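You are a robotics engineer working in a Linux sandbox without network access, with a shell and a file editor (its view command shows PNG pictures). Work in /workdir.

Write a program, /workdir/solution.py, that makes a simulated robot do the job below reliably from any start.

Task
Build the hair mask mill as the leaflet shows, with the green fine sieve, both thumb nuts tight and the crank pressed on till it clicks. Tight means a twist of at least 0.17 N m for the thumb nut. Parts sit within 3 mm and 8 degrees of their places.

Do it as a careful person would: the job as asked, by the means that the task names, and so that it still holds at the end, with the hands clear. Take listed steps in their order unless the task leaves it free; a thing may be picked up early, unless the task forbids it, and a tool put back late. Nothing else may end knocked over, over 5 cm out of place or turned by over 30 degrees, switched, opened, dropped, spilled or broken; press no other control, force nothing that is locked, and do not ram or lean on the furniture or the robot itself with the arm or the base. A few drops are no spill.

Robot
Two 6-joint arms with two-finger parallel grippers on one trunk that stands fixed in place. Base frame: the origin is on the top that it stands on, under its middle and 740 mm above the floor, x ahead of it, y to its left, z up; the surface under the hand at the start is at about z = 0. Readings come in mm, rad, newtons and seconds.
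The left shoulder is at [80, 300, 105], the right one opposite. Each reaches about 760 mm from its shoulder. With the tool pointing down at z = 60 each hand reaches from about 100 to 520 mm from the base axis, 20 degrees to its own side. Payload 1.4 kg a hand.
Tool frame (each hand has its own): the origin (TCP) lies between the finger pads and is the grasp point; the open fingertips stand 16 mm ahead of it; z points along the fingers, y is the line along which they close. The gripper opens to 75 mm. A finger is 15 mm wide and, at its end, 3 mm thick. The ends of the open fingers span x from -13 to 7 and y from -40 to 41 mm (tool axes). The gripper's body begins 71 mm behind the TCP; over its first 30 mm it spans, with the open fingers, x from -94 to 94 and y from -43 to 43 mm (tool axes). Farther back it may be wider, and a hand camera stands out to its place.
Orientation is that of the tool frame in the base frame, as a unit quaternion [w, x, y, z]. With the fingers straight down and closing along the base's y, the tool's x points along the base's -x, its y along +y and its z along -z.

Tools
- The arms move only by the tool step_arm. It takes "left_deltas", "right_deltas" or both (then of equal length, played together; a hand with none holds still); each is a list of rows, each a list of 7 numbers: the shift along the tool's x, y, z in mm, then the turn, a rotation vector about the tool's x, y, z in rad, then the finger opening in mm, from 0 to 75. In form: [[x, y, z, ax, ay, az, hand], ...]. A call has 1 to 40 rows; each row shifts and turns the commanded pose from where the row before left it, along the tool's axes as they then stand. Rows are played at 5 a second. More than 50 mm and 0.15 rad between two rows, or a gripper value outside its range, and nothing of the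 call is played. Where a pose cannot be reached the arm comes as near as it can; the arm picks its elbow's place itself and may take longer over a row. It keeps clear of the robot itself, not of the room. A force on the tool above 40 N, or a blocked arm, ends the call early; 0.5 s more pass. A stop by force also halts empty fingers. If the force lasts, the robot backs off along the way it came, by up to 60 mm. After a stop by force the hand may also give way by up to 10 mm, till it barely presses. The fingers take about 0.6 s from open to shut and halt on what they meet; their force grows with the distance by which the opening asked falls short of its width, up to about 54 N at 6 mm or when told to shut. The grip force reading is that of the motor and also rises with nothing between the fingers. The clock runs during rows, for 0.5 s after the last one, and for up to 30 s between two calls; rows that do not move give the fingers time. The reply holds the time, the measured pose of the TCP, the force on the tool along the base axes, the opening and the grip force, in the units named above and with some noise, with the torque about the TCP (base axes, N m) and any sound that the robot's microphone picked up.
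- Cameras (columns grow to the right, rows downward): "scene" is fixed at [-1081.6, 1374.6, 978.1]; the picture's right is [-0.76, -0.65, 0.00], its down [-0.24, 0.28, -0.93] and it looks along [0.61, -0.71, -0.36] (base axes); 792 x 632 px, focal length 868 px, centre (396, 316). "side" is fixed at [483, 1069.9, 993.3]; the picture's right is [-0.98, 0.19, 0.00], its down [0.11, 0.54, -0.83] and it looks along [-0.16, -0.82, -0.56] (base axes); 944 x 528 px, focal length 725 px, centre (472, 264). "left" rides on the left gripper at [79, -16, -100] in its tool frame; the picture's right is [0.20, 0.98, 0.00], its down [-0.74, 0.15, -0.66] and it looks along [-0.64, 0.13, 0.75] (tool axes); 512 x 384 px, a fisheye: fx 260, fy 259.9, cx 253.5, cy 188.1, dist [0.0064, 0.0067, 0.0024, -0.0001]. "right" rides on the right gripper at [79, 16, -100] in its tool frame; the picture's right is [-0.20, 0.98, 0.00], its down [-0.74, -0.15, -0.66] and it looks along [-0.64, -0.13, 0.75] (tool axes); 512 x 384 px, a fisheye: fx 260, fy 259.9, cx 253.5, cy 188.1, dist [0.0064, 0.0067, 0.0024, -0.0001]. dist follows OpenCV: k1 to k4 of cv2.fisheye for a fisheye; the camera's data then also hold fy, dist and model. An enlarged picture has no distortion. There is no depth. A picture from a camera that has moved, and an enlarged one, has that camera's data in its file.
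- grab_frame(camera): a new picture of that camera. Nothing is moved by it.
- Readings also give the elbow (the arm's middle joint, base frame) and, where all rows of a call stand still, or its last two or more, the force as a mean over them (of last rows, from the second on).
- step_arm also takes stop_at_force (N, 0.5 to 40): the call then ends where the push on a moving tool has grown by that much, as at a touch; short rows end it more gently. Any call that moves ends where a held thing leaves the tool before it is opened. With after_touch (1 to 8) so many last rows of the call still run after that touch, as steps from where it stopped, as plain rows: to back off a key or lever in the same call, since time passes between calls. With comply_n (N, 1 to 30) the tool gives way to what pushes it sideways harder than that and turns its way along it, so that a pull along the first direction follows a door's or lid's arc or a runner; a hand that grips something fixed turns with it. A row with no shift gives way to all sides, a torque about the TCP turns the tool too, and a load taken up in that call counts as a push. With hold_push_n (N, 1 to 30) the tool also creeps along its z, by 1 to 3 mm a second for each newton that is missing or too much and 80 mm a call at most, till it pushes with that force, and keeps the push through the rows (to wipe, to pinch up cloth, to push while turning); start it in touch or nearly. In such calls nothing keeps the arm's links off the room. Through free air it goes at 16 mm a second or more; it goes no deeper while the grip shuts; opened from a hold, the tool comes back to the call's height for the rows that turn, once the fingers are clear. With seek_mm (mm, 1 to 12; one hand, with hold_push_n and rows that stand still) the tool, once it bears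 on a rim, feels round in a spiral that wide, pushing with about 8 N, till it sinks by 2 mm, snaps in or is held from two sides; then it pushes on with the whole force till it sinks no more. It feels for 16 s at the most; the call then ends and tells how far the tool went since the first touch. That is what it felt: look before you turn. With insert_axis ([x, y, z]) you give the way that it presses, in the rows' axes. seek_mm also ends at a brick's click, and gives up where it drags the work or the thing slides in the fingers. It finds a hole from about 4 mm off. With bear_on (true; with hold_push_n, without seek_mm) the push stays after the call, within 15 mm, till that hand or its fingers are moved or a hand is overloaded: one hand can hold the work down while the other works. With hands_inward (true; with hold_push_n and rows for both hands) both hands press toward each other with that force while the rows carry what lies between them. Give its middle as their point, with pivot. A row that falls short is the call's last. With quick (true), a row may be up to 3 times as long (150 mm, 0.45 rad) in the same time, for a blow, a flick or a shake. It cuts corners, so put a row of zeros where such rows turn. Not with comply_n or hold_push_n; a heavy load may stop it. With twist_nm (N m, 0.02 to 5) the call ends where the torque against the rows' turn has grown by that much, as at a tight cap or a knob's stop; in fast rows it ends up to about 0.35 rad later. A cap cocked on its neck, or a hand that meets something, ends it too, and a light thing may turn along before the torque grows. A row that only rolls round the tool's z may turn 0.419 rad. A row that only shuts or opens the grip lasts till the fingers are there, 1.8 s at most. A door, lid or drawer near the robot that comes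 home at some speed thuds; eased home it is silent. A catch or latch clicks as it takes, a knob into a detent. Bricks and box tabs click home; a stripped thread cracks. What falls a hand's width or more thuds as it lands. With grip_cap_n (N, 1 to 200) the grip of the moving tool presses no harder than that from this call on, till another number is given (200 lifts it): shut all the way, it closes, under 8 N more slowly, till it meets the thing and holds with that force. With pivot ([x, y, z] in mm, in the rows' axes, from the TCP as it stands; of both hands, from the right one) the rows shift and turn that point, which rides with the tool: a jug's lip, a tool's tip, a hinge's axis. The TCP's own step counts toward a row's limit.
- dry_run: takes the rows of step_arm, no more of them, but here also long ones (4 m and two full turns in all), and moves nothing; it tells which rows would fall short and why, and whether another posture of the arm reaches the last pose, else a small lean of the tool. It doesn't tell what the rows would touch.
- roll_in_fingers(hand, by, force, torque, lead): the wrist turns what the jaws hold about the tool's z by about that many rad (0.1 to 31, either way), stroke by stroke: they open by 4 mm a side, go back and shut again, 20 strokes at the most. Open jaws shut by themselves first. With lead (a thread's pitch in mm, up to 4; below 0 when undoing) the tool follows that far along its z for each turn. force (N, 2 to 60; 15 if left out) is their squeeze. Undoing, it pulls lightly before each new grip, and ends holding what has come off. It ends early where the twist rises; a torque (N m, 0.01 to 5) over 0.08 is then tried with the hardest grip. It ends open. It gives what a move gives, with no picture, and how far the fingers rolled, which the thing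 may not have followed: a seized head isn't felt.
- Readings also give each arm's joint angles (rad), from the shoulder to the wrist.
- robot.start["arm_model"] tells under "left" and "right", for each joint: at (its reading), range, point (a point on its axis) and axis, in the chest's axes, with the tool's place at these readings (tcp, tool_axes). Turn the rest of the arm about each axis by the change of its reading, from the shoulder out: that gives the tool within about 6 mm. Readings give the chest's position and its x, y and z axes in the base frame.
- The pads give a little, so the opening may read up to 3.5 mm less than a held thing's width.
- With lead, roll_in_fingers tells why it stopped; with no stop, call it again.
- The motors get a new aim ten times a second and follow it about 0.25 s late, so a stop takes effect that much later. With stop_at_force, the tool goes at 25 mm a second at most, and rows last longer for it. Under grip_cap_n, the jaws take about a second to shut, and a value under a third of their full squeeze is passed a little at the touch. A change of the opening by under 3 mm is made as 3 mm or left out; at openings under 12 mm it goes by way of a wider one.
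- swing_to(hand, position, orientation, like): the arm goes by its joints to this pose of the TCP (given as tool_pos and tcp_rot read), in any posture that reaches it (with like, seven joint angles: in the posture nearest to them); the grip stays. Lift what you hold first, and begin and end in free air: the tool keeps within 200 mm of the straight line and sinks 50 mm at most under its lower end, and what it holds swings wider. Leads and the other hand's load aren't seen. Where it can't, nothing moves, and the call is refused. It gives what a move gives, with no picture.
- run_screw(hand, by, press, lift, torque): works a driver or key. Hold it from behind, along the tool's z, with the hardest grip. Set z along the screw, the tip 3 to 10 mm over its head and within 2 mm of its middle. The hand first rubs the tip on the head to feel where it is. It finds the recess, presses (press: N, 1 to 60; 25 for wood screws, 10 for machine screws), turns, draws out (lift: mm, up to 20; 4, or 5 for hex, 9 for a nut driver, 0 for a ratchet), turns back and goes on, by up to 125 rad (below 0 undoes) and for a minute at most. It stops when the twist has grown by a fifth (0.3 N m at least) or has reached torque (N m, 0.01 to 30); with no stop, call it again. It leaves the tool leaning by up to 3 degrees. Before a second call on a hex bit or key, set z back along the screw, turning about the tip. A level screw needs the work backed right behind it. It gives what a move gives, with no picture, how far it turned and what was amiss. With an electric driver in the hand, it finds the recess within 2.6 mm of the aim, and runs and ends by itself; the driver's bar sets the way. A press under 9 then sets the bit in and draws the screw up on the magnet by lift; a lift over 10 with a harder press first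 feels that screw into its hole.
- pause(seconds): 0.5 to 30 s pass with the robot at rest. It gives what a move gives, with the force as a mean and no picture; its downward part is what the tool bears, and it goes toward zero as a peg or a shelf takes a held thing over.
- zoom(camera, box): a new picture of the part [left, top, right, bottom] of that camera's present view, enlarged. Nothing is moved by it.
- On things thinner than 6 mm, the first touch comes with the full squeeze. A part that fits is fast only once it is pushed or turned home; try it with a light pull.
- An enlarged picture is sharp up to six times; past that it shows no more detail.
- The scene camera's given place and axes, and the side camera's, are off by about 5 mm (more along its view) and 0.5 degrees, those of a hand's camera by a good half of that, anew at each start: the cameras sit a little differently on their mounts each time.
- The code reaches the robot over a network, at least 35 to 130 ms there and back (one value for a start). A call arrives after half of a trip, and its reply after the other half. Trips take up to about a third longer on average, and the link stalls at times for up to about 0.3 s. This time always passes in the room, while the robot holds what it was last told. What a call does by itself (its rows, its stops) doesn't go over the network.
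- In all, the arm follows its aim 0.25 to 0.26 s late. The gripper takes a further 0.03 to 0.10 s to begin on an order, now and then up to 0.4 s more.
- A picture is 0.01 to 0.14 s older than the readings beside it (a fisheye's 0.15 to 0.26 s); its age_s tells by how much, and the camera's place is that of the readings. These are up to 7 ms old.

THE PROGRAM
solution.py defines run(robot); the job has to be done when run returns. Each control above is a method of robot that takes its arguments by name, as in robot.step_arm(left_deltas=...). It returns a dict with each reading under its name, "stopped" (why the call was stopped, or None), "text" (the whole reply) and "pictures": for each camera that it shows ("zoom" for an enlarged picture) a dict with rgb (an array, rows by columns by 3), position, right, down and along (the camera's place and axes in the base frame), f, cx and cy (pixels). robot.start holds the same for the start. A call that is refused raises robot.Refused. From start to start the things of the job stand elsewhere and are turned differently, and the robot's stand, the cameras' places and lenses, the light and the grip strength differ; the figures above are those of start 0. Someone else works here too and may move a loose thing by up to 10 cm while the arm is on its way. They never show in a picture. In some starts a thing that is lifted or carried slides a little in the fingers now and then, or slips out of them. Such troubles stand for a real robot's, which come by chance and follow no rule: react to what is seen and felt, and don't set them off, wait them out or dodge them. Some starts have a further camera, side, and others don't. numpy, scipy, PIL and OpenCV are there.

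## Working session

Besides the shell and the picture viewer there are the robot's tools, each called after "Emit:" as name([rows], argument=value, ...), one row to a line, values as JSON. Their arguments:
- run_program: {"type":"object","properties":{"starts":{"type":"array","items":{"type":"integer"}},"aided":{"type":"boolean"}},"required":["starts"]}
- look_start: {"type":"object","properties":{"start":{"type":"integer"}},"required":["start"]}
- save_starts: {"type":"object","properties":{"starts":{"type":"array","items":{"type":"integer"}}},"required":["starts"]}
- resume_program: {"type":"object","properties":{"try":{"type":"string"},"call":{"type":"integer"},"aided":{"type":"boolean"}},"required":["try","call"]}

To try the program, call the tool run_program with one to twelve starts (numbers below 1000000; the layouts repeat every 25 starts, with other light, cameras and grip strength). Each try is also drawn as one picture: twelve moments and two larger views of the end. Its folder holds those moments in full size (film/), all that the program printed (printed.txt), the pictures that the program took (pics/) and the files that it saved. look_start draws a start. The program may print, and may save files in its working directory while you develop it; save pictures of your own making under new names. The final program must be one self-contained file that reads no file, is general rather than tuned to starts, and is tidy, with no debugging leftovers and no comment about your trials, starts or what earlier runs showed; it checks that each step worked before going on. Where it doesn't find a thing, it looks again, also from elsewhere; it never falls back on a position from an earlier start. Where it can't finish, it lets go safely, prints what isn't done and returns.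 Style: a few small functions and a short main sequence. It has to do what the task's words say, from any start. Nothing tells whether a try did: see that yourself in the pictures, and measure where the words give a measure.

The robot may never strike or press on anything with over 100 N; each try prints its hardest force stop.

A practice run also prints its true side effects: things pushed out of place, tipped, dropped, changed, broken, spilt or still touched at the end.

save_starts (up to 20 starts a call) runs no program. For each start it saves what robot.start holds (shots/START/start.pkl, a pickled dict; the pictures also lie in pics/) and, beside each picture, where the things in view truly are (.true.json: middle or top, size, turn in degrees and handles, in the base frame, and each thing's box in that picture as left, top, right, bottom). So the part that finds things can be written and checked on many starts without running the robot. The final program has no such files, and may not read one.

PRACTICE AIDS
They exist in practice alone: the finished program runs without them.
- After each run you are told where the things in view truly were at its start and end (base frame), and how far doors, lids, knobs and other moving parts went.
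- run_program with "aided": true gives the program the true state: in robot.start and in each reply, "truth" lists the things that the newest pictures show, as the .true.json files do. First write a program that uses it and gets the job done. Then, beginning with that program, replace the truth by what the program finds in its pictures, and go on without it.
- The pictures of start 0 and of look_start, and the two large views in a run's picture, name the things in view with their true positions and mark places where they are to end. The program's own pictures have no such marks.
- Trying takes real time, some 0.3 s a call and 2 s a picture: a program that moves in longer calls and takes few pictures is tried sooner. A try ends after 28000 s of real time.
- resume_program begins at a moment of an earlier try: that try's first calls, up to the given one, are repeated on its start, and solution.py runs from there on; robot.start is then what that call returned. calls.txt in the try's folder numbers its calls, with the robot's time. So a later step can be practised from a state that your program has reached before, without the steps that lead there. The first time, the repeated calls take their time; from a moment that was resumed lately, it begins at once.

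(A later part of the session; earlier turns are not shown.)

```bash
cd /workdir; for d in runs/049*; do echo "== $d"; grep -h "RECOVER\| find \| plan \|TROUBLE" $d/log.txt | grep -v "TROUBLE in send" | awk '$1>60' | sed 's/ z\[[^]]*\] y\[[^]]*\]//g' | cut -c1-130 | uniq -f1 | head -34; done | cut -c1-120 | head -230
```

```text
== runs/049_start401
  65  RECOVER cup true [309.0, -111.0, 29.0] y173.0 t0
  77   find cup True [ 328. -107.   -8.] true [309.0, -111.0, 29.0] y173.0 t0 1.4s
  77  plan cup right at [ 328. -107.   -8.] c0.6 -> right at [346.   4.  15.] c0.1 1.5s
  86   find cup True [ 325. -107.    0.] true [309.0, -111.0, 29.0] y173.0 t0 1.7s
 114  plan hopper right at [ 430. -315.   -0.] c0.3 -> right at [346.   3.  74.] c1.0 0.1s
 134  RECOVER hopper true [408.0, -269.0, 23.0] y165.0 t0
 149   find hopper True [ 428. -263.    0.] true [408.0, -269.0, 23.0] y165.0 t0 1.3s
 149  plan hopper right at [ 428. -263.    0.] c0.3 -> right at [346.   3.  74.] c1.0 0.1s
 158   find hopper True [ 426. -264.    0.] true [408.0, -269.0, 23.0] y165.0 t0 1.4s
 188  plan fine sieve right at [ 397. -197.    0.] c0.2 -> right at [347.   3.  77.] c0.2 0.7s
 213  RECOVER fine sieve true [394.0, -91.0, 13.0] y135.0 t0
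 228   find fine sieve True [426. 480.  20.] true [394.0, -91.0, 13.0] y135.0 t0 2.0s
 228  plan fine sieve left at [426. 480.  20.] c0.0 -> left at [345. 137.  20.] c0.2 5.2s
 234   find fine sieve False   0.7s
 234  TROUBLE in pick the fine sieve is not where it was
 234  RECOVER fine sieve 
 251   find fine sieve True [442. 179.  20.] true [394.0, -91.0, 13.0] y135.0 t0 1.8s
 251  plan fine sieve left at [442. 179.  20.] c1.6 -> left at [496. 105.  20.] c0.0 4.8s
 258   find fine sieve False   0.6s
 258  TROUBLE in pick the fine sieve is not where it was
 258  RECOVER fine sieve 
 294   find fine sieve True [438. 164.  20.] true [394.0, -91.0, 13.0] y135.0 t0 3.2s
 294  plan fine sieve left at [438. 164.  20.] c0.4 -> left at [496. 105.  20.] c0.0 4.4s
 303   find fine sieve True [ 790. -276.   20.] true [394.0, -91.0, 13.0] y135.0 t0 1.7s
 303  TROUBLE in pick the fine sieve is not where it was
 303  RECOVER fine sieve true [394.0, -91.0, 13.0] y135.0 t0
 306  plan fine sieve NONE 0.8s
 367   find fine sieve True [439. 176.  20.] true [394.0, -91.0, 13.0] y135.0 t0 7.9s
 367  plan fine sieve NONE 1.1s
 432   find fine sieve True [439. 178.  20.] true [394.0, -91.0, 13.0] y135.0 t0 7.6s
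 432  plan fine sieve left at [439. 178.  20.] c5.0 -> left at [490.  99.  20.] c0.2 3.0s
 441   find fine sieve False   0.7s
 441  TROUBLE in pick the fine sieve is not where it was
 441  RECOVER fine sieve 
== runs/049_start402
  64  RECOVER cup true [493.0, 9.0, 27.0] y-89.0 t86
  77   find cup True [450.  13.  25.] true [493.0, 9.0, 27.0] y-89.0 t86 1.2s
  77  plan cup left at [450.  13.  25.] c0.2 -> left at [289. 190.  25.] c0.0 2.5s
  87   find cup True [445.  13.  25.] true [493.0, 9.0, 27.0] y-89.0 t86 1.3s
 106  plan cup right at [295. 187.  25.] c0.4 -> right at [247. 175.   9.] c0.3 1.8s
 114   find cup True [294. 182.  25.] true [339.0, 165.0, 27.0] y-121.0 t86 1.7s
 138  plan cup left at [247. 175.   0.] c0.1 -> left at [314.   3.  15.] c0.1 1.2s
 149   find cup True [234. 179.   0.] true [257.0, 174.0, 29.0] y-104.0 t0 1.9s
 178  plan hopper right at [ 394. -265.   -0.] c0.3 -> right at [314.   3.  74.] c0.6 0.1s
 199  RECOVER hopper true [479.0, -141.0, 23.0] y79.0 t180
 213   find hopper False   0.3s
 225   find hopper False   0.5s
 241   find hopper False   0.9s
 265   find hopper False   2.0s
 292   find hopper True [383. 569.   0.] true [479.0, -141.0, 23.0] y79.0 t180 4.3s
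 292  plan hopper left at [383. 569.   0.] c0.1 -> left at [314.   3.  74.] c0.6 0.1s
 298   find hopper False   0.4s
 298  TROUBLE in pick the hopper is not where it was
 298  RECOVER hopper 
 316   find hopper False   1.0s
 330   find hopper False   1.2s
 356   find hopper False   2.1s
 383   find hopper True [384. 569.   0.] true [479.0, -141.0, 23.0] y79.0 t180 4.6s
 383  plan hopper left at [384. 569.   0.] c1.6 -> left at [314.   3.  74.] c1.3 0.1s
 389   find hopper False   0.4s
 389  TROUBLE in pick the hopper is not where it was
 389  RECOVER hopper 
 421   find hopper False   1.4s
 447   find hopper False   2.0s
 474   find hopper True [385. 568.   0.] true [479.0, -141.0, 23.0] y79.0 t180 4.5s
 474  plan hopper left at [385. 568.   0.] c2.8 -> left at [280. 210.   0.] c0.2 0.8s
 480   find hopper False   0.4s
 480  TROUBLE in pick the hopper is not where it was
 480  RECOVER hopper 
== runs/049_start404
  79  RECOVER cup true [216.0, -149.0, 27.0] y-43.0 t86
  91   find cup True [ 229. -133.   25.] true [216.0, -149.0, 27.0] y-43.0 t86 1.2s
  91  plan cup right at [ 229. -133.   25.] c8.9 -> right at [174. -69.   9.] c0.2 1.9s
 100   find cup True [ 229. -133.   25.] true [216.0, -149.0, 27.0] y-43.0 t86 1.5s
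 118  plan cup left at [172. -69.   0.] c0.1 -> left at [322.  -5.  15.] c0.1 1.2s
 127   find cup True [175. -77.   0.] true [186.0, -74.0, 29.0] y-115.0 t0 1.3s
 156  plan hopper right at [ 191. -253.    0.] c1.0 -> right at [140. -70.   0.] c1.0 0.7s
 183  plan hopper right at [141. -69.   0.] c0.1 -> right at [322.  -5.  74.] c0.7 0.2s
 202  RECOVER hopper true [174.0, -47.0, 23.0] y-165.0 t0
 217   find hopper True [164. -51.  -0.] true [174.0, -47.0, 23.0] y-165.0 t0 1.3s
 217  plan hopper right at [164. -51.  -0.] c0.2 -> right at [323.  -5.  74.] c0.7 0.3s
 226   find hopper True [164. -51.   0.] true [174.0, -47.0, 23.0] y-165.0 t0 1.3s
 265  plan fine sieve right at [ 471. -334.    0.] c0.4 -> right at [323.  -6.  77.] c0.2 0.9s
 288  RECOVER fine sieve true [411.0, -111.0, 13.0] y-35.0 t0
 300   find fine sieve True [ 402. -115.   -0.] true [411.0, -111.0, 13.0] y-35.0 t0 1.8s
 300  plan fine sieve right at [ 402. -115.   -0.] c0.2 -> right at [323.  -6.  77.] c0.1 1.1s
 307   find fine sieve True [ 403. -116.    0.] true [411.0, -111.0, 13.0] y-35.0 t0 1.8s
 337  plan paddle right at [ 298. -425.   -0.] c0.7 -> right at [323.  -7.  80.] c0.9 1.8s
 360  RECOVER paddle true [326.0, -236.0, 10.0] y-67.0 t100
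 373   find paddle True [ 355. -242.   17.] true [326.0, -236.0, 10.0] y-67.0 t100 1.4s
 373  plan paddle right at [ 355. -242.   17.] c0.0 -> right at [175. -70.   4.] c0.3 1.2s
 380   find paddle True [ 352. -242.   17.] true [326.0, -236.0, 10.0] y-67.0 t100 1.1s
 399  plan paddle right at [173. -69.   0.] c0.1 -> right at [323.  -6.  80.] c0.5 2.1s
 406   find paddle True [174. -70.   0.] true [185.0, -62.0, 36.0] y148.0 t0 1.2s
 433  plan bridge bar right at [ 366. -188.   -0.] c0.4 -> right at [323.  -6. 120.] c0.3 0.6s
 453  RECOVER bridge bar true [373.0, -183.0, 5.0] y109.0 t0
 468   find bridge bar True [ 365. -187.   -0.] true [373.0, -183.0, 5.0] y109.0 t0 0.9s
 468  plan bridge bar right at [ 365. -187.   -0.] c0.5 -> right at [323.  -5. 120.] c0.3 0.5s
 474   find bridge bar True [ 364. -188.   -0.] true [373.0, -183.0, 5.0] y109.0 t0 1.0s
 525  plan thumb nut right at [217. 122.  -0.] c0.1 -> right at [323. -66. 130.] c1.2 1.5s
 545  RECOVER thumb nut true [257.0, 184.0, 7.0] y-8.0 t180
 560   find thumb nut True [250. 180.  -0.] true [257.0, 184.0, 7.0] y-8.0 t180 1.7s
 560  plan thumb nut left at [250. 180.  -0.] c0.1 -> left at [323.  54. 130.] c1.2 1.2s
 566   find thumb nut True [248. 182.  14.] true [257.0, 184.0, 7.0] y-8.0 t180 1.2s
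== runs/049_start406
  64  RECOVER cup true [212.0, -11.0, 27.0] y89.0 t86
  77   find cup True [238. -16.  25.] true [212.0, -11.0, 27.0] y89.0 t86 1.2s
  77  plan cup right at [238. -16.  25.] c0.3 -> right at [ 421. -175.    9.] c0.0 2.0s
  85   find cup True [238. -18.  25.] true [212.0, -11.0, 27.0] y89.0 t86 1.3s
 104  plan cup right at [ 420. -174.    0.] c0.4 -> right at [329.  -7.  15.] c0.1 1.2s
 111   find cup True [ 413. -176.    0.] true [417.0, -169.0, 29.0] y-44.0 t0 2.0s
 140  plan hopper right at [ 287. -323.   -0.] c0.6 -> right at [329.  -7.  74.] c0.6 0.1s
 161  RECOVER hopper true [306.0, -230.0, 23.0] y133.0 t0
 179   find hopper True [ 303. -235.   -0.] true [306.0, -230.0, 23.0] y133.0 t0 1.1s
 179  plan hopper right at [ 303. -235.   -0.] c0.5 -> right at [329.  -8.  74.] c0.6 0.1s
 187   find hopper False   0.4s
 187  TROUBLE in pick the hopper is not where it was
 187  RECOVER hopper 
 209   find hopper True [ 268. -328.   -0.] true [271.0, -323.0, 23.0] y136.0 t0 1.8s
 209  plan hopper right at [ 268. -328.   -0.] c0.3 -> right at [329.  -8.  74.] c0.6 0.1s
 217   find hopper True [ 266. -330.   -0.] true [271.0, -323.0, 23.0] y136.0 t0 1.4s
 260  plan fine sieve right at [ 183. -107.    0.] c0.1 -> right at [330.  -8.  77.] c0.1 1.0s
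 280  RECOVER fine sieve true [331.0, -1.0, 67.0] y-85.0 t180
 292   find fine sieve True [ 576. -271.   20.] true [331.0, -1.0, 67.0] y-85.0 t180 1.6s
 292  plan fine sieve right at [ 576. -271.   20.] c12.7 -> right at [ 468. -136.   23.] c0.0 1.2s
 299   find fine sieve False   1.1s
 299  TROUBLE in pick the fine sieve is not where it was
 299  RECOVER fine sieve 
 322   find fine sieve True [ 618. -237.   20.] true [331.0, -1.0, 67.0] y-85.0 t180 3.1s
 322  plan fine sieve NONE 0.9s
 356   find fine sieve True [153.  65.  20.] true [331.0, -1.0, 67.0] y-85.0 t180 4.5s
 356  plan fine sieve right at [153.  65.  20.] c5.0 -> right at [217. -23.  23.] c0.0 1.7s
 362   find fine sieve False   0.5s
 362  TROUBLE in pick the fine sieve is not where it was
 362  RECOVER fine sieve 
 420   find fine sieve True [155.  41.  20.] true [331.0, -1.0, 67.0] y-85.0 t180 8.7s
 420  plan fine sieve left at [155.  41.  20.] c2.9 -> left at [222. -28.  23.] c0.3 1.8s
 429   find fine sieve False   0.5s
 429  TROUBLE in pick the fine sieve is not where it was
== runs/049_start408
  74  RECOVER cup true [462.0, -230.0, 27.0] y-9.0 t86
  86   find cup True [ 460. -258.   25.] true [462.0, -230.0, 27.0] y-9.0 t86 1.0s
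  86  plan cup NONE 1.8s
 106   find cup True [ 461. -259.   25.] true [462.0, -230.0, 27.0] y-9.0 t86 1.4s
 106  plan cup NONE 1.6s
 142   find cup True [ 461. -259.   25.] true [462.0, -230.0, 27.0] y-9.0 t86 2.7s
 142  plan cup NONE 1.7s
 202   find cup True [ 461. -259.   25.] true [462.0, -230.0, 27.0] y-9.0 t86 4.0s
 202  plan cup NONE 1.6s
 260   find cup True [ 461. -259.   25.] true [462.0, -230.0, 27.0] y-9.0 t86 3.8s
 260  plan cup NONE 1.4s
 320   find cup True [ 461. -259.   25.] true [462.0, -230.0, 27.0] y-9.0 t86 4.1s
 320  plan cup NONE 1.6s
 379   find cup True [ 461. -259.   25.] true [462.0, -230.0, 27.0] y-9.0 t86 4.3s
 379  plan cup NONE 1.7s
 437   find cup True [ 461. -259.   25.] true [462.0, -230.0, 27.0] y-9.0 t86 4.2s
 437  plan cup NONE 1.5s
 496   find cup True [ 461. -259.   25.] true [462.0, -230.0, 27.0] y-9.0 t86 4.3s
 496  plan cup NONE 1.7s
 555   find cup True [ 461. -259.   25.] true [462.0, -230.0, 27.0] y-9.0 t86 3.9s
 555  plan cup NONE 1.4s
 614   find cup True [ 461. -260.   25.] true [462.0, -230.0, 27.0] y-9.0 t86 4.1s
 614  plan cup NONE 1.6s
 614 TROUBLE in mount the cup could not be fitted
== runs/049_start410
  71  RECOVER cup true [451.0, -278.0, 29.0] y-38.0 t0
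  84   find cup True [ 445. -284.   -0.] true [451.0, -278.0, 29.0] y-38.0 t0 1.5s
  84  plan cup right at [ 445. -284.   -0.] c0.5 -> right at [321.  -4.  15.] c1.5 1.3s
  91   find cup True [ 439. -282.   -0.] true [451.0, -278.0, 29.0] y-38.0 t0 1.9s
 117  plan hopper right at [ 340. -272.   -0.] c0.3 -> right at [321.  -4.  74.] c0.6 0.1s
 137  RECOVER hopper true [370.0, -172.0, 35.0] y-27.0 t71
 152   find hopper False   0.3s
 164   find hopper False   0.8s
 182   find hopper False   1.6s
 209   find hopper False   3.2s
 236   find hopper False   5.1s
 236  TROUBLE in search the hopper was not found
 260   find hopper False   0.6s
 276   find hopper False   1.0s
 302   find hopper False   2.8s
 329   find hopper False   4.6s
 329  TROUBLE in search the hopper was not found
 369   find hopper False   1.4s
 395   find hopper False   2.5s
 422   find hopper False   4.3s
 422  TROUBLE in search the hopper was not found
== runs/049_start413
  64  RECOVER cup true [559.0, -396.0, 27.0] y-94.0 t86
  76   find cup True [ 525. -397.   25.] true [559.0, -396.0, 27.0] y-94.0 t86 0.8s
  76  plan cup right at [ 525. -397.   25.] c0.7 -> right at [ 420. -135.   25.] c0.8 7.4s
  83   find cup True [ 523. -394.   25.] true [559.0, -396.0, 27.0] y-94.0 t86 0.9s
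 103  plan cup right at [ 422. -135.   25.] c0.3 -> right at [ 387. -140.    9.] c0.0 1.9s
 110   find cup True [ 419. -135.   25.] true [431.0, -108.0, 27.0] y-5.0 t87 1.2s
 130  plan cup right at [ 386. -140.    0.] c0.6 -> right at [268.  50.  15.] c0.3 1.3s
 136   find cup True [ 411. -201.    0.] true [421.0, -203.0, 29.0] y-113.0 t0 1.4s
 136  TROUBLE in pick the cup is not where it was
 136  RECOVER cup true [421.0, -203.0, 29.0] y-113.0 t0
 139  plan cup right at [ 411. -201.    0.] c0.8 -> right at [268.  50.  15.] c1.1 1.3s
 146   find cup True [ 412. -200.    0.] true [421.0, -203.0, 29.0] y-113.0 t0 1.2s
 173  plan hopper right at [ 295. -208.   -0.] c0.1 -> right at [269.  50.  74.] c0.7 0.2s
 194  RECOVER hopper true [398.0, -78.0, 23.0] y-155.0 t0
 210   find hopper False   0.4s
 222   find hopper False   0.5s
 240   find hopper False   0.7s
 265   find hopper True [387. -75.  -0.] true [398.0, -78.0, 23.0] y-155.0 t0 3.2s
 265  plan hopper right at [387. -75.  -0.] c0.1 -> right at [269.  50.  74.] c0.7 0.2s
 271   find hopper True [386. -74.  -0.] true [398.0, -78.0, 23.0] y-155.0 t0 1.7s
 302  plan fine sieve right at [317. -78.   0.] c0.1 -> right at [268.  49.  77.] c0.1 1.5s
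 309   find fine sieve True [ 329. -105.   -0.] true [339.0, -105.0, 13.0] y-178.0 t0 0.4s
 309  TROUBLE in pick the fine sieve is not where it was
 309  RECOVER fine sieve true [339.0, -105.0, 13.0] y-178.0 t0
 312  plan fine sieve right at [ 329. -105.   -0.] c0.1 -> right at [268.  49.  77.] c0.1 1.1s
 335  RECOVER fine sieve true [-302.0, -396.0, -727.0] y81.0 t0
 350   find fine sieve True [ 585. -283.   20.] true [-302.0, -396.0, -727.0] y81.0 t0 2.2s
 350  plan fine sieve right at [ 585. -283.   20.] c11.5 -> right at [350. -91.  23.] c0.5 1.3s
 357  RECOVER fine sieve true [-302.0, -396.0, -727.0] y81.0 t0
 360  plan fine sieve right at [ 585. -283.   20.] c17.9 -> right at [350. -91.  23.] c0.5 1.3s
 366   find fine sieve False   0.6s
 366  TROUBLE in pick the fine sieve is not where it was
 366  RECOVER fine sieve 
 391   find fine sieve True [182.  30.  21.] true [-302.0, -396.0, -727.0] y81.0 t0 2.2s
== runs/049_start414
  75  RECOVER cup true [230.0, -74.0, 29.0] y98.0 t0
  91   find cup True [233. -75.  -0.] true [230.0, -74.0, 29.0] y98.0 t0 1.4s
  91  plan cup right at [233. -75.  -0.] c0.1 -> right at [ 335. -203.   15.] c0.2 0.9s
 100   find cup True [232. -77.   0.] true [230.0, -74.0, 29.0] y98.0 t0 1.4s
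 130  plan hopper right at [ 372. -456.    0.] c0.2 -> right at [ 336. -203.   74.] c0.7 0.1s
 150  RECOVER hopper true [439.0, -423.0, 35.0] y6.0 t71
 165   find hopper False   0.4s
```

```bash
cd /workdir && wc -l src/*.py && cat cfg.json && ls bak
```

```text
  211 src/1_geometry.py
  126 src/2_shapes.py
  142 src/3_camera.py
   47 src/4_filter.py
  268 src/5_arm.py
  259 src/6_scene.py
  221 src/7_planning.py
  362 src/8_skills.py
  106 src/9_main.py
 1742 total
{"skip":1,"keep":0,"drop":1,"rows":[3,14],"seed":1}
c10
c11
c12
c13
c14
c15
c6
c7
c8
c9
exp_band.py
exp_drop.py
exp_movestand.py
sol_a.py
src_1721
src_ctx5_start
stub.py
```

```bash
cd /workdir && cat src/1_geometry.py src/2_shapes.py src/3_camera.py
```

```text
"""Build the hair mask mill with two soft arms, guided by the hand cameras.

Lengths are in mm and angles in rad. A pose is a 4 x 4 matrix.
"""
import contextlib
import copy
import functools
import itertools
from dataclasses import dataclass, replace

import cv2
import numpy as np
from scipy.linalg import block_diag
from scipy.ndimage import binary_erosion, distance_transform_edt, label, map_coordinates
from scipy.spatial import ConvexHull, cKDTree
from scipy.spatial.transform import Rotation

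DEG = np.pi / 180
norm = np.linalg.norm


class Trouble(Exception):
    """A step did not work out."""


# ---------------------------------------------------------------- poses

def shift(x=0.0, y=0.0, z=0.0):
    T = np.eye(4)
    T[:3, 3] = x, y, z
    return T


def turn(axis, angle):
    i, j = {"x": (1, 2), "y": (2, 0), "z": (0, 1)}[axis]
    T = np.eye(4)
    T[i, i] = T[j, j] = np.cos(angle)
    T[j, i] = np.sin(angle)
    T[i, j] = -T[j, i]
    return T


def twist(v):
    """The pose of a shift and a rotation vector."""
    T = shift(*v[:3])
    T[:3, :3] = cv2.Rodrigues(np.array(v[3:], float))[0]
    return T


def untwist(T):
    return np.r_[T[:3, 3], Rotation.from_matrix(T[:3, :3]).as_rotvec()]


def about(point, T):
    """A motion T carried out about a point."""
    return shift(*point) @ T @ shift(*-np.array(point))


def inv(T):
    out = np.eye(4)
    out[:3, :3] = T[:3, :3].T
    out[:3, 3] = -T[:3, 3] @ T[:3, :3]
    return out


def apply(T, points):
    return np.asarray(points, float) @ T[:3, :3].T + T[:3, 3]


def unit(v):
    return v / (norm(v, axis=-1, keepdims=True) + 1e-12)


def slopes(function, x, step=1e-5):
    """The Jacobian of a function at x."""
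    y = function(x)
    return np.stack([(function(x + d) - y) / step for d in np.eye(len(x)) * step], -1)


# ---------------------------------------------------------------- shapes
# An edge sample is a row: point, tangent, the normals of its two faces, and whether it is a crease.

def carried(T, edges):
    """Edge samples after a motion."""
    return np.c_[apply(T, edges[:, :3]), edges[:, 3:12] @ np.kron(np.eye(3), T[:3, :3].T), edges[:, 12]]


class Lathe:
    """A profile of (r, z) corners swept round a point or round a core rectangle."""

    def __init__(self, profile, at=np.eye(4), core=(0, 0), hole=False):
        self.profile, self.core = np.array(profile, float), np.array(core, float)
        self.at, self.hole = at, hole
        self.low = self.profile[:, 1].min()
        cells = np.round((self.profile - [0, self.low]) * 10 + [0, 1]).astype(np.int32)
        self.section = cv2.fillPoly(np.zeros(cells.max(0)[::-1] + 2, np.uint8), [cells], 1)

    def holds(self, points):
        X = apply(inv(self.at), points)
        r = norm(np.maximum(abs(X[:, :2]) - self.core, 0), axis=1)
        rows, columns = self.section.shape
        return self.section[np.clip((X[:, 2] - self.low) * 10 + 1.5, 0, rows - 1).astype(int),
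                            np.minimum(r * 10 + .5, columns - 1).astype(int)] > 0

    def ring(self, angles):
        out = np.c_[np.cos(angles), np.sin(angles), 0 * angles]
        return np.sign(out) * [*self.core, 0], out

    def edges(self):
        up, rows = np.array([0, 0, 1.]), []
        runs = np.roll(self.profile, -1, 0) - self.profile
        faces = unit(runs[:, ::-1] * [1, -1])

        def normal(k, out):
            return out * faces[k, 0] + up * faces[k, 1]

        for k, ((r, z), (dr, dz)) in enumerate(zip(self.profile, runs)):
            if r > 0:
                centre, out = self.ring(midpoints(4 * np.clip(int(r * .8), 1, 16)) * 2 * np.pi)
                for axis, sign in itertools.product((0, 1), (1, -1)):
                    along = np.outer(midpoints(self.core[axis]) * 2 - 1, np.eye(3)[axis] * self.core[axis])
                    side = np.eye(3)[1 - axis] * sign
                    centre = np.r_[centre, along + side * self.core[1 - axis]]
                    out = np.r_[out, along * 0 + side]
                rows.append(np.c_[centre + out * r + up * z, np.cross(up, out), normal(k - 1, out),
                                  normal(k, out), np.full(len(out), faces[k - 1] @ faces[k] < .75)])
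            if abs(faces[k, 0]) > .3 and 2 * r + dr > 0:
                angles = midpoints(48) * 2 * np.pi
                centre, out = self.ring(angles)
                before, after = (normal(k, self.ring(angles + d)[1]) for d in (-np.pi / 48, np.pi / 48))
                for t in midpoints(np.hypot(dr, dz) / 2):
                    rows.append(np.c_[centre + out * (r + t * dr) + up * (z + t * dz),
                                      unit(out * dr + up * dz), before, after, np.zeros(48)])
        edges = np.concatenate(rows)
        edges[:, 6:12] *= -1 if self.hole else 1
        return carried(self.at, edges)


class Block:
    """The convex hull of some corners."""
    hole = False

    def __init__(self, corners):
        self.hull = ConvexHull(corners)

    def holds(self, points):
        planes = self.hull.equations
        return (points @ planes[:, :3].T + planes[:, 3] < 0).all(1)

    def edges(self):
        hull, rows = self.hull, []
        for f, g in ((f, g) for f, others in enumerate(hull.neighbors) for g in others if f < g):
            m, n = hull.equations[[f, g], :3]
            if m @ n < .97:
                a, b = hull.points[np.intersect1d(hull.simplices[f], hull.simplices[g])]
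                rows += [np.r_[a + t * (b - a), unit(b - a), m, n, m @ n < .75] for t in midpoints(norm(b - a) / 2)]
        return np.array(rows)


class Placed:
    """A shape at a pose, as one solid of a larger shape."""
    hole = False

    def __init__(self, shape, at):
        self.shape, self.at = shape, at

    def holds(self, points):
        return self.shape.holds(apply(inv(self.at), points))

    def edges(self):
        return carried(self.at, self.shape.edges)


class Shape:
    """Solids and holes, laid over one another in turn."""

    def __init__(self, tinted, *others):
        self.solids = [*tinted, *others]
        self.edges = np.concatenate([solid.edges() for solid in self.solids])
        patch = np.concatenate([solid.edges()[:, :3] for solid in tinted])
        self.patch = patch[ConvexHull(patch).vertices]
        self.points = self.edges[:, :3]
        self.low, self.high = self.points.min(0), self.points.max(0)
        self.middle = self.points.mean(0)
        self.radius = norm(self.points - self.middle, axis=1).max()

    def holds(self, points):
        near = ((points > self.low - .5) & (points < self.high + .5)).all(-1)
        X = points[near]
        inside = np.zeros(len(X), bool)
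        for solid in self.solids:
            inside = inside & ~solid.holds(X) if solid.hole else inside | solid.holds(X)
        near[near] = inside
        return near


def midpoints(count):
    count = int(np.ceil(count))
    return (np.arange(count) + .5) / max(count, 1)


def tube(outer, z0, z1, inner=0):
    return [(inner, z0), (outer, z0), (outer, z1), (inner, z1)]


def pin(r, z0, z1, chamfer):
    return [(0, z0), (r, z0), (r, z1 - chamfer), (r - chamfer, z1), (0, z1)]


def box(xs, ys, zs):
    return list(itertools.product(xs, ys, zs))
# ---------------------------------------------------------------- the kit and the gripper
# A part's origin is the middle of its underside. The first solids of a shape have the part's own colour.

POST_X, STUD_TOP, FINGERTIP = 60, 140, 15
POST = [(0, 14.5), (6.95, 14.5), (6.95, 112.2), *pin(2.93, 112.2, STUD_TOP, 1)[1:]]
STAND = Shape([Lathe([(0, 3.5), (18.2, 3.5), (18.2, 13.3), (17, 14.5), (0, 14.5)], core=(61.5, 27.4))],
              Lathe(tube(29.9, 14.5, 19.3, 27.4)), Lathe(POST, shift(-POST_X)), Lathe(POST, shift(POST_X)))
CUP = Shape([Lathe([(0, 0), (25, 0), (29, 58), (26.85, 58), (23, 3), (0, 3)])])
HOPPER = Shape([Lathe([(21.9, 0), (30, 0), (30, 16), (45, 46), (41.8, 46), (26.9, 16), (26.9, 3), (21.9, 3)]),
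                *(Block(box((43 * s, 72 * s), (-11, 11), (38, 46))) for s in (1, -1))],
               *(Lathe(tube(3.63, 38, 46), shift(x), hole=True) for x in (-POST_X, POST_X)))
SIEVE = Shape([Lathe(tube(26, 0, 3, 23.5)), Lathe(pin(3.8, 3, 26, 1.35))], Lathe(tube(23.5, 0, 2.7)))
PADDLE = Shape([Lathe(tube(8, 0, 35)), Lathe(pin(4.6, 35, 72, 1.3)),
                *(Block(apply(turn("z", a * DEG) @ shift(z=5.8) @ turn("x", 53 * DEG),
                              box((6, 23.4), (-6.2, 6.2), (-1.3, 1.3)))) for a in (0, 120, 240))])
BAR = Shape([Block(box((-73, 73), (-12, 12), (0, 10)))],
            *(Lathe(tube(r, 0, 10), shift(x), hole=True) for x, r in ((-POST_X, 3.6), (0, 5.5), (POST_X, 3.6))))
NUT = Shape([Lathe([(3.5, 1), (4.9, 0), (7.5, 0), (7.5, 3), (11.2, 3.6), (11.2, 13), (10.7, 14), (3.5, 14)])])
RING = Shape([Lathe([(5.5, 0), (10.25, 0), (10.25, 8.4), (9.65, 9), (6.3, 9), (5.5, 8.2)])])
CRANK = Shape([Block([(x + r * np.cos(a), s * (9.4 - r + r * np.sin(a)), z) for s in (1, -1) for z in (0, 13.8)
                      for x, r, first in ((37, 9, 0), (-6.8, 3.2, 90))
                      for a in np.linspace(first, first + 90, 5) * DEG])],
              Lathe([(0, 14.8), (7.55, 14.8), (10.1, 19.8), (10.1, 33), (7.55, 38), (0, 38)], shift(36.2)))
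BODY = Shape([Block(box((-92, 10), (-50, 50), (-95, -58)))])


def finger_blocks(side, opening):
    tip, knee, root = (box((back, 7), side * (opening / 2 + np.array(thickness)), [z]) for back, thickness, z in
                       ((-5.7, (.25, 2.9), FINGERTIP), (-25.8, (.25, 7.5), -11.6), (-71, (4.7, 25), -54.1)))
    return [Block(tip + knee), Block(knee + root)]


@functools.cache
def fingers(opening):
    return Shape(finger_blocks(1, opening) + finger_blocks(-1, opening))


@dataclass(eq=False)
class Grip:
    """The tool's pose in a part's frame, the width it holds, the width it opens to and how awkward it is."""
    tool: np.ndarray
    width: float
    opening: float
    cost: float
    tilt: np.ndarray = None  # for a grip that only turns a part up: how far short of upright it sets it down


def grips(x, low, width, headings, cost=0., leans=(0, 10, 20, 30, 40, -15, -27, -38)):
    """Grips from above with the fingertips down to a height; the tool leans about the line it closes along."""
    return [Grip(shift(x, 0, low + 4 * np.cos(lean) + 6 * abs(np.sin(lean))) @ turn("z", heading * DEG)
                 @ turn("y", np.pi - lean) @ shift(z=4 - FINGERTIP), width, min(width + 18, 75), cost + 2 * lean ** 2)
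            for heading in headings for lean in np.array(leans) * DEG]


UPRIGHT = (np.eye(4),)
ON_SIDE = tuple(shift(z=9.7) @ turn("x", side * 90 * DEG) for side in (1, -1))


def side_grips():
    """Grips on the crank as it lies on its side. Those on its knob can turn it nearly upright, from where it drops."""
    knob = [Grip(shift(36.2, 0, 27) @ turn("x", side * slant * DEG) @ turn("z", heading * DEG) @ turn("y", np.pi)
                 @ shift(z=5 - FINGERTIP), 20.2, 38, 0., about((0, 9.4 * side, 0), turn("x", -side * 18 * DEG)))
            for side in (1, -1) for heading in (90, -90) for slant in (48, 56, 64, 78, 90, 105)]
    return knob + [replace(grip, tool=shift(z=6.9) @ inv(rest) @ grip.tool) for rest in ON_SIDE
                   for grip in grips(2, 4, 13.8, [0, 180], leans=(0, 15, 28, 40))]


def tipped(shape, angle):
    """The pose of a shape on the table when it has tipped over its rim by some degrees, about y."""
    T = turn("y", angle * DEG)
    x, _, z = shape.points[apply(T, shape.points)[:, 2].argmin()]
    return shift(x) @ T @ shift(-x, 0, -z)


def toppled(shape, height, width, short, *angles):
    """How a part may lie after a fall, and grips across its axis that can set it down a little short of upright."""
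    ways = [(more, 4) for more in (-8, 0, 8, 22, 35, 50)] + [(78, -1), (86, -1)] * (180 in angles)
    tools = [shift(z=height) @ turn("y", np.pi - ((short + angles[0]) / 2 + np.sign(short) * more) * DEG)
             @ turn("z", roll) @ shift(z=depth - FINGERTIP) for more, depth in ways for roll in (0, np.pi)]
    return {"falls": tuple(tipped(shape, angle) for angle in angles),
            "tumbles": [Grip(tool, width, min(width + 18, 75), 0., tipped(shape, short)) for tool in tools]}


@dataclass(eq=False)
class Kind:
    """A sort of part: how it looks, how it is held and where it goes on the stand."""
    name: str
    shape: Shape
    tint: callable          # about 1 for its colour, from a pixel's warmth, rosiness and lightness
    folds: int              # how many turns about its z look the same; 0 if all do
    grips: list = ()
    seats: list = ()        # its places in the stand's frame
    mouths: tuple = ()      # at what heights above its seat it has to be lined up, with which part and how closely
    rests: tuple = UPRIGHT  # the ways it may lie on the table
    tumbles: list = ()      # the grips for when it does not stand upright
    falls: tuple = ()       # more ways it may lie, after a fall
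    spares: list = ()       # grips that only serve on the table
    squeeze: float = 35
    proud: float = 0        # how far above its seat it stays until it is screwed home
    snaps: bool = False
    faintest: float = .33   # the poorest fit of its edges that still shows it on its seat


THUMB_NUT = Kind("thumb nut", NUT, lambda warm, rosy, light: warm / .8, 0, grips(0, 3, 22.4, [0]),
                 [shift(-POST_X, 0, 130), shift(POST_X, 0, 130)], [(10, "stand", .5)], proud=6.2,
                 **toppled(NUT, 8.5, 22.4, 22, 90, 180))
KIT = [
    Kind("stand", STAND, lambda warm, rosy, light: -warm / 1.25, 2),
    Kind("cup", CUP, lambda warm, rosy, light: rosy / .9, 0, grips(0, 45, 57.5, [0]),
         [shift(z=14.5)], [(4.8, "stand", 1)], squeeze=20, **toppled(CUP, 35, 55.5, 20, 86, 180)),
    Kind("hopper", HOPPER, lambda warm, rosy, light: (.3 - warm) / .42 * (light > -.9) * (warm > -.9), 2,
         grips(-62, 36, 22, [0]), [shift(z=74)], [(28, "stand", .6)], spares=grips(-62, 36, 22, [180], 1)),
    Kind("fine sieve", SIEVE, lambda warm, rosy, light: -rosy / .4, 0, grips(0, 12, 7.6, [0]),
         [shift(z=77)], [(13, "hopper", 1.2)], **toppled(SIEVE, 1.5, 52, 62, 135)),
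    Kind("paddle", PADDLE, lambda warm, rosy, light: -light / .9, 3, grips(0, 21, 16, range(0, 120, 15)),
         [shift(z=80) @ turn("z", -87.5 * DEG)], [(23, "fine sieve", .6)], faintest=.22,
         spares=grips(0, 54, 9.2, range(0, 120, 15), 0, (-15, -30, -42, -54)), **toppled(PADDLE, 25, 16, -17, -100)),
    Kind("bridge bar", BAR, lambda warm, rosy, light: warm / .9, 2, grips(0, 1.8, 24, [0]) + grips(30, 1.8, 24, [0, 180], 2),
         [shift(z=120)], [(32, "paddle", .8), (20, "stand", .8)], spares=grips(60, 1.8, 24, [0, 180], 5)),
    THUMB_NUT,
    THUMB_NUT,
    Kind("spacer ring", RING, lambda warm, rosy, light: -warm / 1.1 * (rosy < .4), 0, grips(0, 1.8, 20.5, [0]),
         [shift(z=130)], [(22, "paddle", .7)], **toppled(RING, 4.5, 20.5, 35, 90)),
    Kind("crank", CRANK, lambda warm, rosy, light: -rosy / .9, 1, grips(2, 2.5, 18.8, [0, 180]),
         [shift(z=139)], [(13, "paddle", .8)], UPRIGHT + ON_SIDE, side_grips(), snaps=True),
]
# ---------------------------------------------------------------- pictures

COMPASS = np.c_[np.cos(midpoints(16) * 2 * np.pi), np.sin(midpoints(16) * 2 * np.pi)]


class Picture:
    """A plain (fisheye) or enlarged (pinhole) picture of a hand camera."""

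    def __init__(self, data, arm):
        self.rgb, self.arm, self.q, self.width = data["rgb"], arm, arm.q, arm.width
        self.size = np.array(self.rgb.shape[1::-1])
        self.focal = np.array([data["f"], data.get("fy", data["f"])])
        self.centre = np.array([data["cx"], data["cy"]]) - .5
        self.lens = np.r_[data["dist"][::-1], 1] if "dist" in data else None

    def project(self, X):
        if self.lens is None:
            scale = 1 / np.maximum(X[..., 2], 1e-3)
        else:
            r = np.hypot(X[..., 0], X[..., 1]) + 1e-9
            angle = np.arctan2(r, X[..., 2])
            scale = angle * np.polyval(self.lens, angle ** 2) / r
        return X[..., :2] * scale[..., None] * self.focal + self.centre

    def ray(self, pixel):
        x = (pixel - self.centre) / self.focal
        if self.lens is None:
            return unit(np.r_[x, 1])
        angle = norm(x)
        for _ in range(6):
            angle = norm(x) / np.polyval(self.lens, angle ** 2)
        return np.r_[unit(x) * np.sin(angle), np.cos(angle)]

    def shows(self, X, border=4):
        u = self.project(X)
        return (u > border).all(-1) & (u < self.size - border).all(-1) & (X[..., 2] > .5 * norm(X, axis=-1))

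    def smooth(self):
        """The picture with less grain and stronger colours."""
        image = cv2.GaussianBlur(self.rgb.astype(np.float32), (0, 0), 1.0)
        return 2 * image - image.mean(2, keepdims=True)

    def colours(self):
        """How warm, how rosy and how light each pixel is; all are 0 for the table's wood."""
        red, green, blue = np.log(cv2.GaussianBlur(self.rgb / self.arm.wood, (0, 0), .7) + .04).transpose(2, 0, 1)
        return 1.3 * red + green - 2.3 * blue, 2.3 * red - 3.6 * green + 1.3 * blue, (red + green + blue) / 3

    def wood(self, least):
        """Where the table shows. Glare makes it look less warm, nearly like the walls."""
        warm, rosy, light = self.colours
        return (cv2.GaussianBlur(warm, (0, 0), 1.5) > least) & (warm < .65) & (abs(rosy) < .3) & (light > -.8)

    def table(self):
        """Where the bare table surely shows: in large patches with the wood's colour and its grain."""
        warm = self.colours[0]
        grain = np.minimum(abs(cv2.GaussianBlur(warm, (0, 0), 1.2) - cv2.GaussianBlur(warm, (0, 0), 4)), .1)
        sure = cv2.morphologyEx(self.wood(.03).astype(np.uint8), cv2.MORPH_CLOSE, np.ones((35, 35))) > 0
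        labels = label(binary_erosion(self.wood(-.3) & sure, iterations=2))[0]
        areas, grains = np.bincount(labels.ravel()), np.bincount(labels.ravel(), grain.ravel())
        return (labels > 0) & ((areas > 3000) & (grains > .02 * areas))[labels]

    def edge_peaks(self, pixels, normals, reach):
        """Strength (0 to 1) and place of the edges that cross each normal."""
        steps, image = np.arange(-reach - 2, reach + 3.), self.smooth
        line = pixels[:, None] + normals[:, None] * steps[:, None]
        beside = (normals[:, ::-1] * [1, -1])[:, None]
        a, b, c = (cv2.remap(image, (line + k * beside).astype(np.float32), None, cv2.INTER_LINEAR,
                             borderMode=cv2.BORDER_REPLICATE) for k in (-1.5, 0, 1.5))
        colour, askew = (a + b + c) / 3, norm(c - a, axis=2)[:, 2:-2] / 3
        slope = norm(colour[:, 2:] - colour[:, :-2], axis=2) / 2
        a, b, c = slope[:, :-2], slope[:, 1:-1], slope[:, 2:]
        peak = (b > a) & (b >= c) & (askew < .6 * b)
        faint = .05 * (colour[:, 2:-2].mean(2) + 25)
        return peak * b ** 2 / (b ** 2 + faint ** 2), steps[2:-2] + peak * .5 * (a - c) / np.minimum(a - 2 * b + c, -1e-9)


def visible_edges(shape, T, screens):
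    """The edge samples that a camera at the origin sees of a shape at T, past the (shape, pose) screens."""
    E = shape.edges
    sight = unit(inv(T)[:3, 3] - E[:, :3])
    a, b = (sight * E[:, 6:9]).sum(1), (sight * E[:, 9:12]).sum(1)
    facing = (a * b <= 0) | ((E[:, 12] > 0) & (a > 0) & (b > 0))
    E, sight = E[facing], sight[facing]
    steps = np.r_[.7, 1.3, np.arange(2, 20.), np.arange(20, 80, 1.7), np.linspace(80, norm(apply(T, shape.middle)), 40)]
    rays = (E[:, :3] + .3 * unit(E[:, 6:9] + E[:, 9:12]))[:, None] + sight[:, None] * steps[:, None]
    hidden = shape.holds(rays).any(1)
    for screen, pose in screens:
        hidden[~hidden] = screen.holds(apply(inv(pose) @ T, rays[~hidden])).any(1)
    return E[~hidden]


class Outline:
    """The edges found in one picture near those of a shape."""

    def __init__(self, picture, edges, T, reach):
        self.picture, self.points = picture, edges[:, :3]
        X = apply(T, self.points)
        self.pixels = picture.project(X)
        along = picture.project(X + edges[:, 3:6] @ T[:3, :3].T * .1) - self.pixels
        self.normals = unit(along[:, ::-1] * [1, -1])
        self.scale = picture.focal[0] / norm(X, axis=1)
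        self.strength, self.place = picture.edge_peaks(self.pixels, self.normals, int(2 * reach * self.scale.max()) + 3)

    def offsets(self, T):
        return ((self.picture.project(apply(T, self.points)) - self.pixels) * self.normals).sum(1)

    def match(self, T, reach):
        """For each sample: how well it lies on an edge, the miss in pixels, and the miss's weight."""
        spread = np.maximum(.6 * reach * self.scale, .9)
        miss = self.place - self.offsets(T)[:, None]
        merit = self.strength * np.exp(-.5 * (miss / spread[:, None]) ** 2)
        best = np.arange(len(miss)), merit.argmax(1)
        return merit[best], miss[best], merit[best] / np.maximum(spread, .25 * self.scale) ** 2 / max(4, len(miss) / 30)


@dataclass
class Fit:
    """A pose, how well it lies on the edges (0 to 1), their hold on it, their pull and how many samples told so."""
    pose: np.ndarray
    score: float = 0.
    information: np.ndarray = None
    pull: np.ndarray = None
    count: int = 1


def fit_edges(pictures, shape, T, prior, stiffness, screens, reach):
    """Refine a shape's pose T in the camera's frame; a spring ties it to the prior pose."""
    for span in (reach, reach / 2, min(reach / 3, .8), .5):
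        edges = visible_edges(shape, T, screens)
        shown = [(picture, edges[picture.shows(apply(T, edges[:, :3]))]) for picture in pictures]
        outlines = [Outline(picture, part, T, span) for picture, part in shown if len(part) > 5]
        if not outlines:
            return Fit(T)
        J = np.concatenate([slopes(lambda v: o.offsets(T @ twist(v)), np.zeros(6)) for o in outlines])
        for k in range(5):
            merit, miss, weight = np.concatenate([o.match(T, span * .85 ** k) for o in outlines], axis=1)
            information = J.T @ (J * weight[:, None])
            pull = J.T @ (weight * miss) - stiffness @ untwist(inv(prior) @ T)
            T = T @ twist(np.linalg.solve(stiffness + information, pull))
    return Fit(T, merit.sum() / (len(merit) + 5), information, stiffness @ untwist(inv(prior) @ T), len(merit))
```

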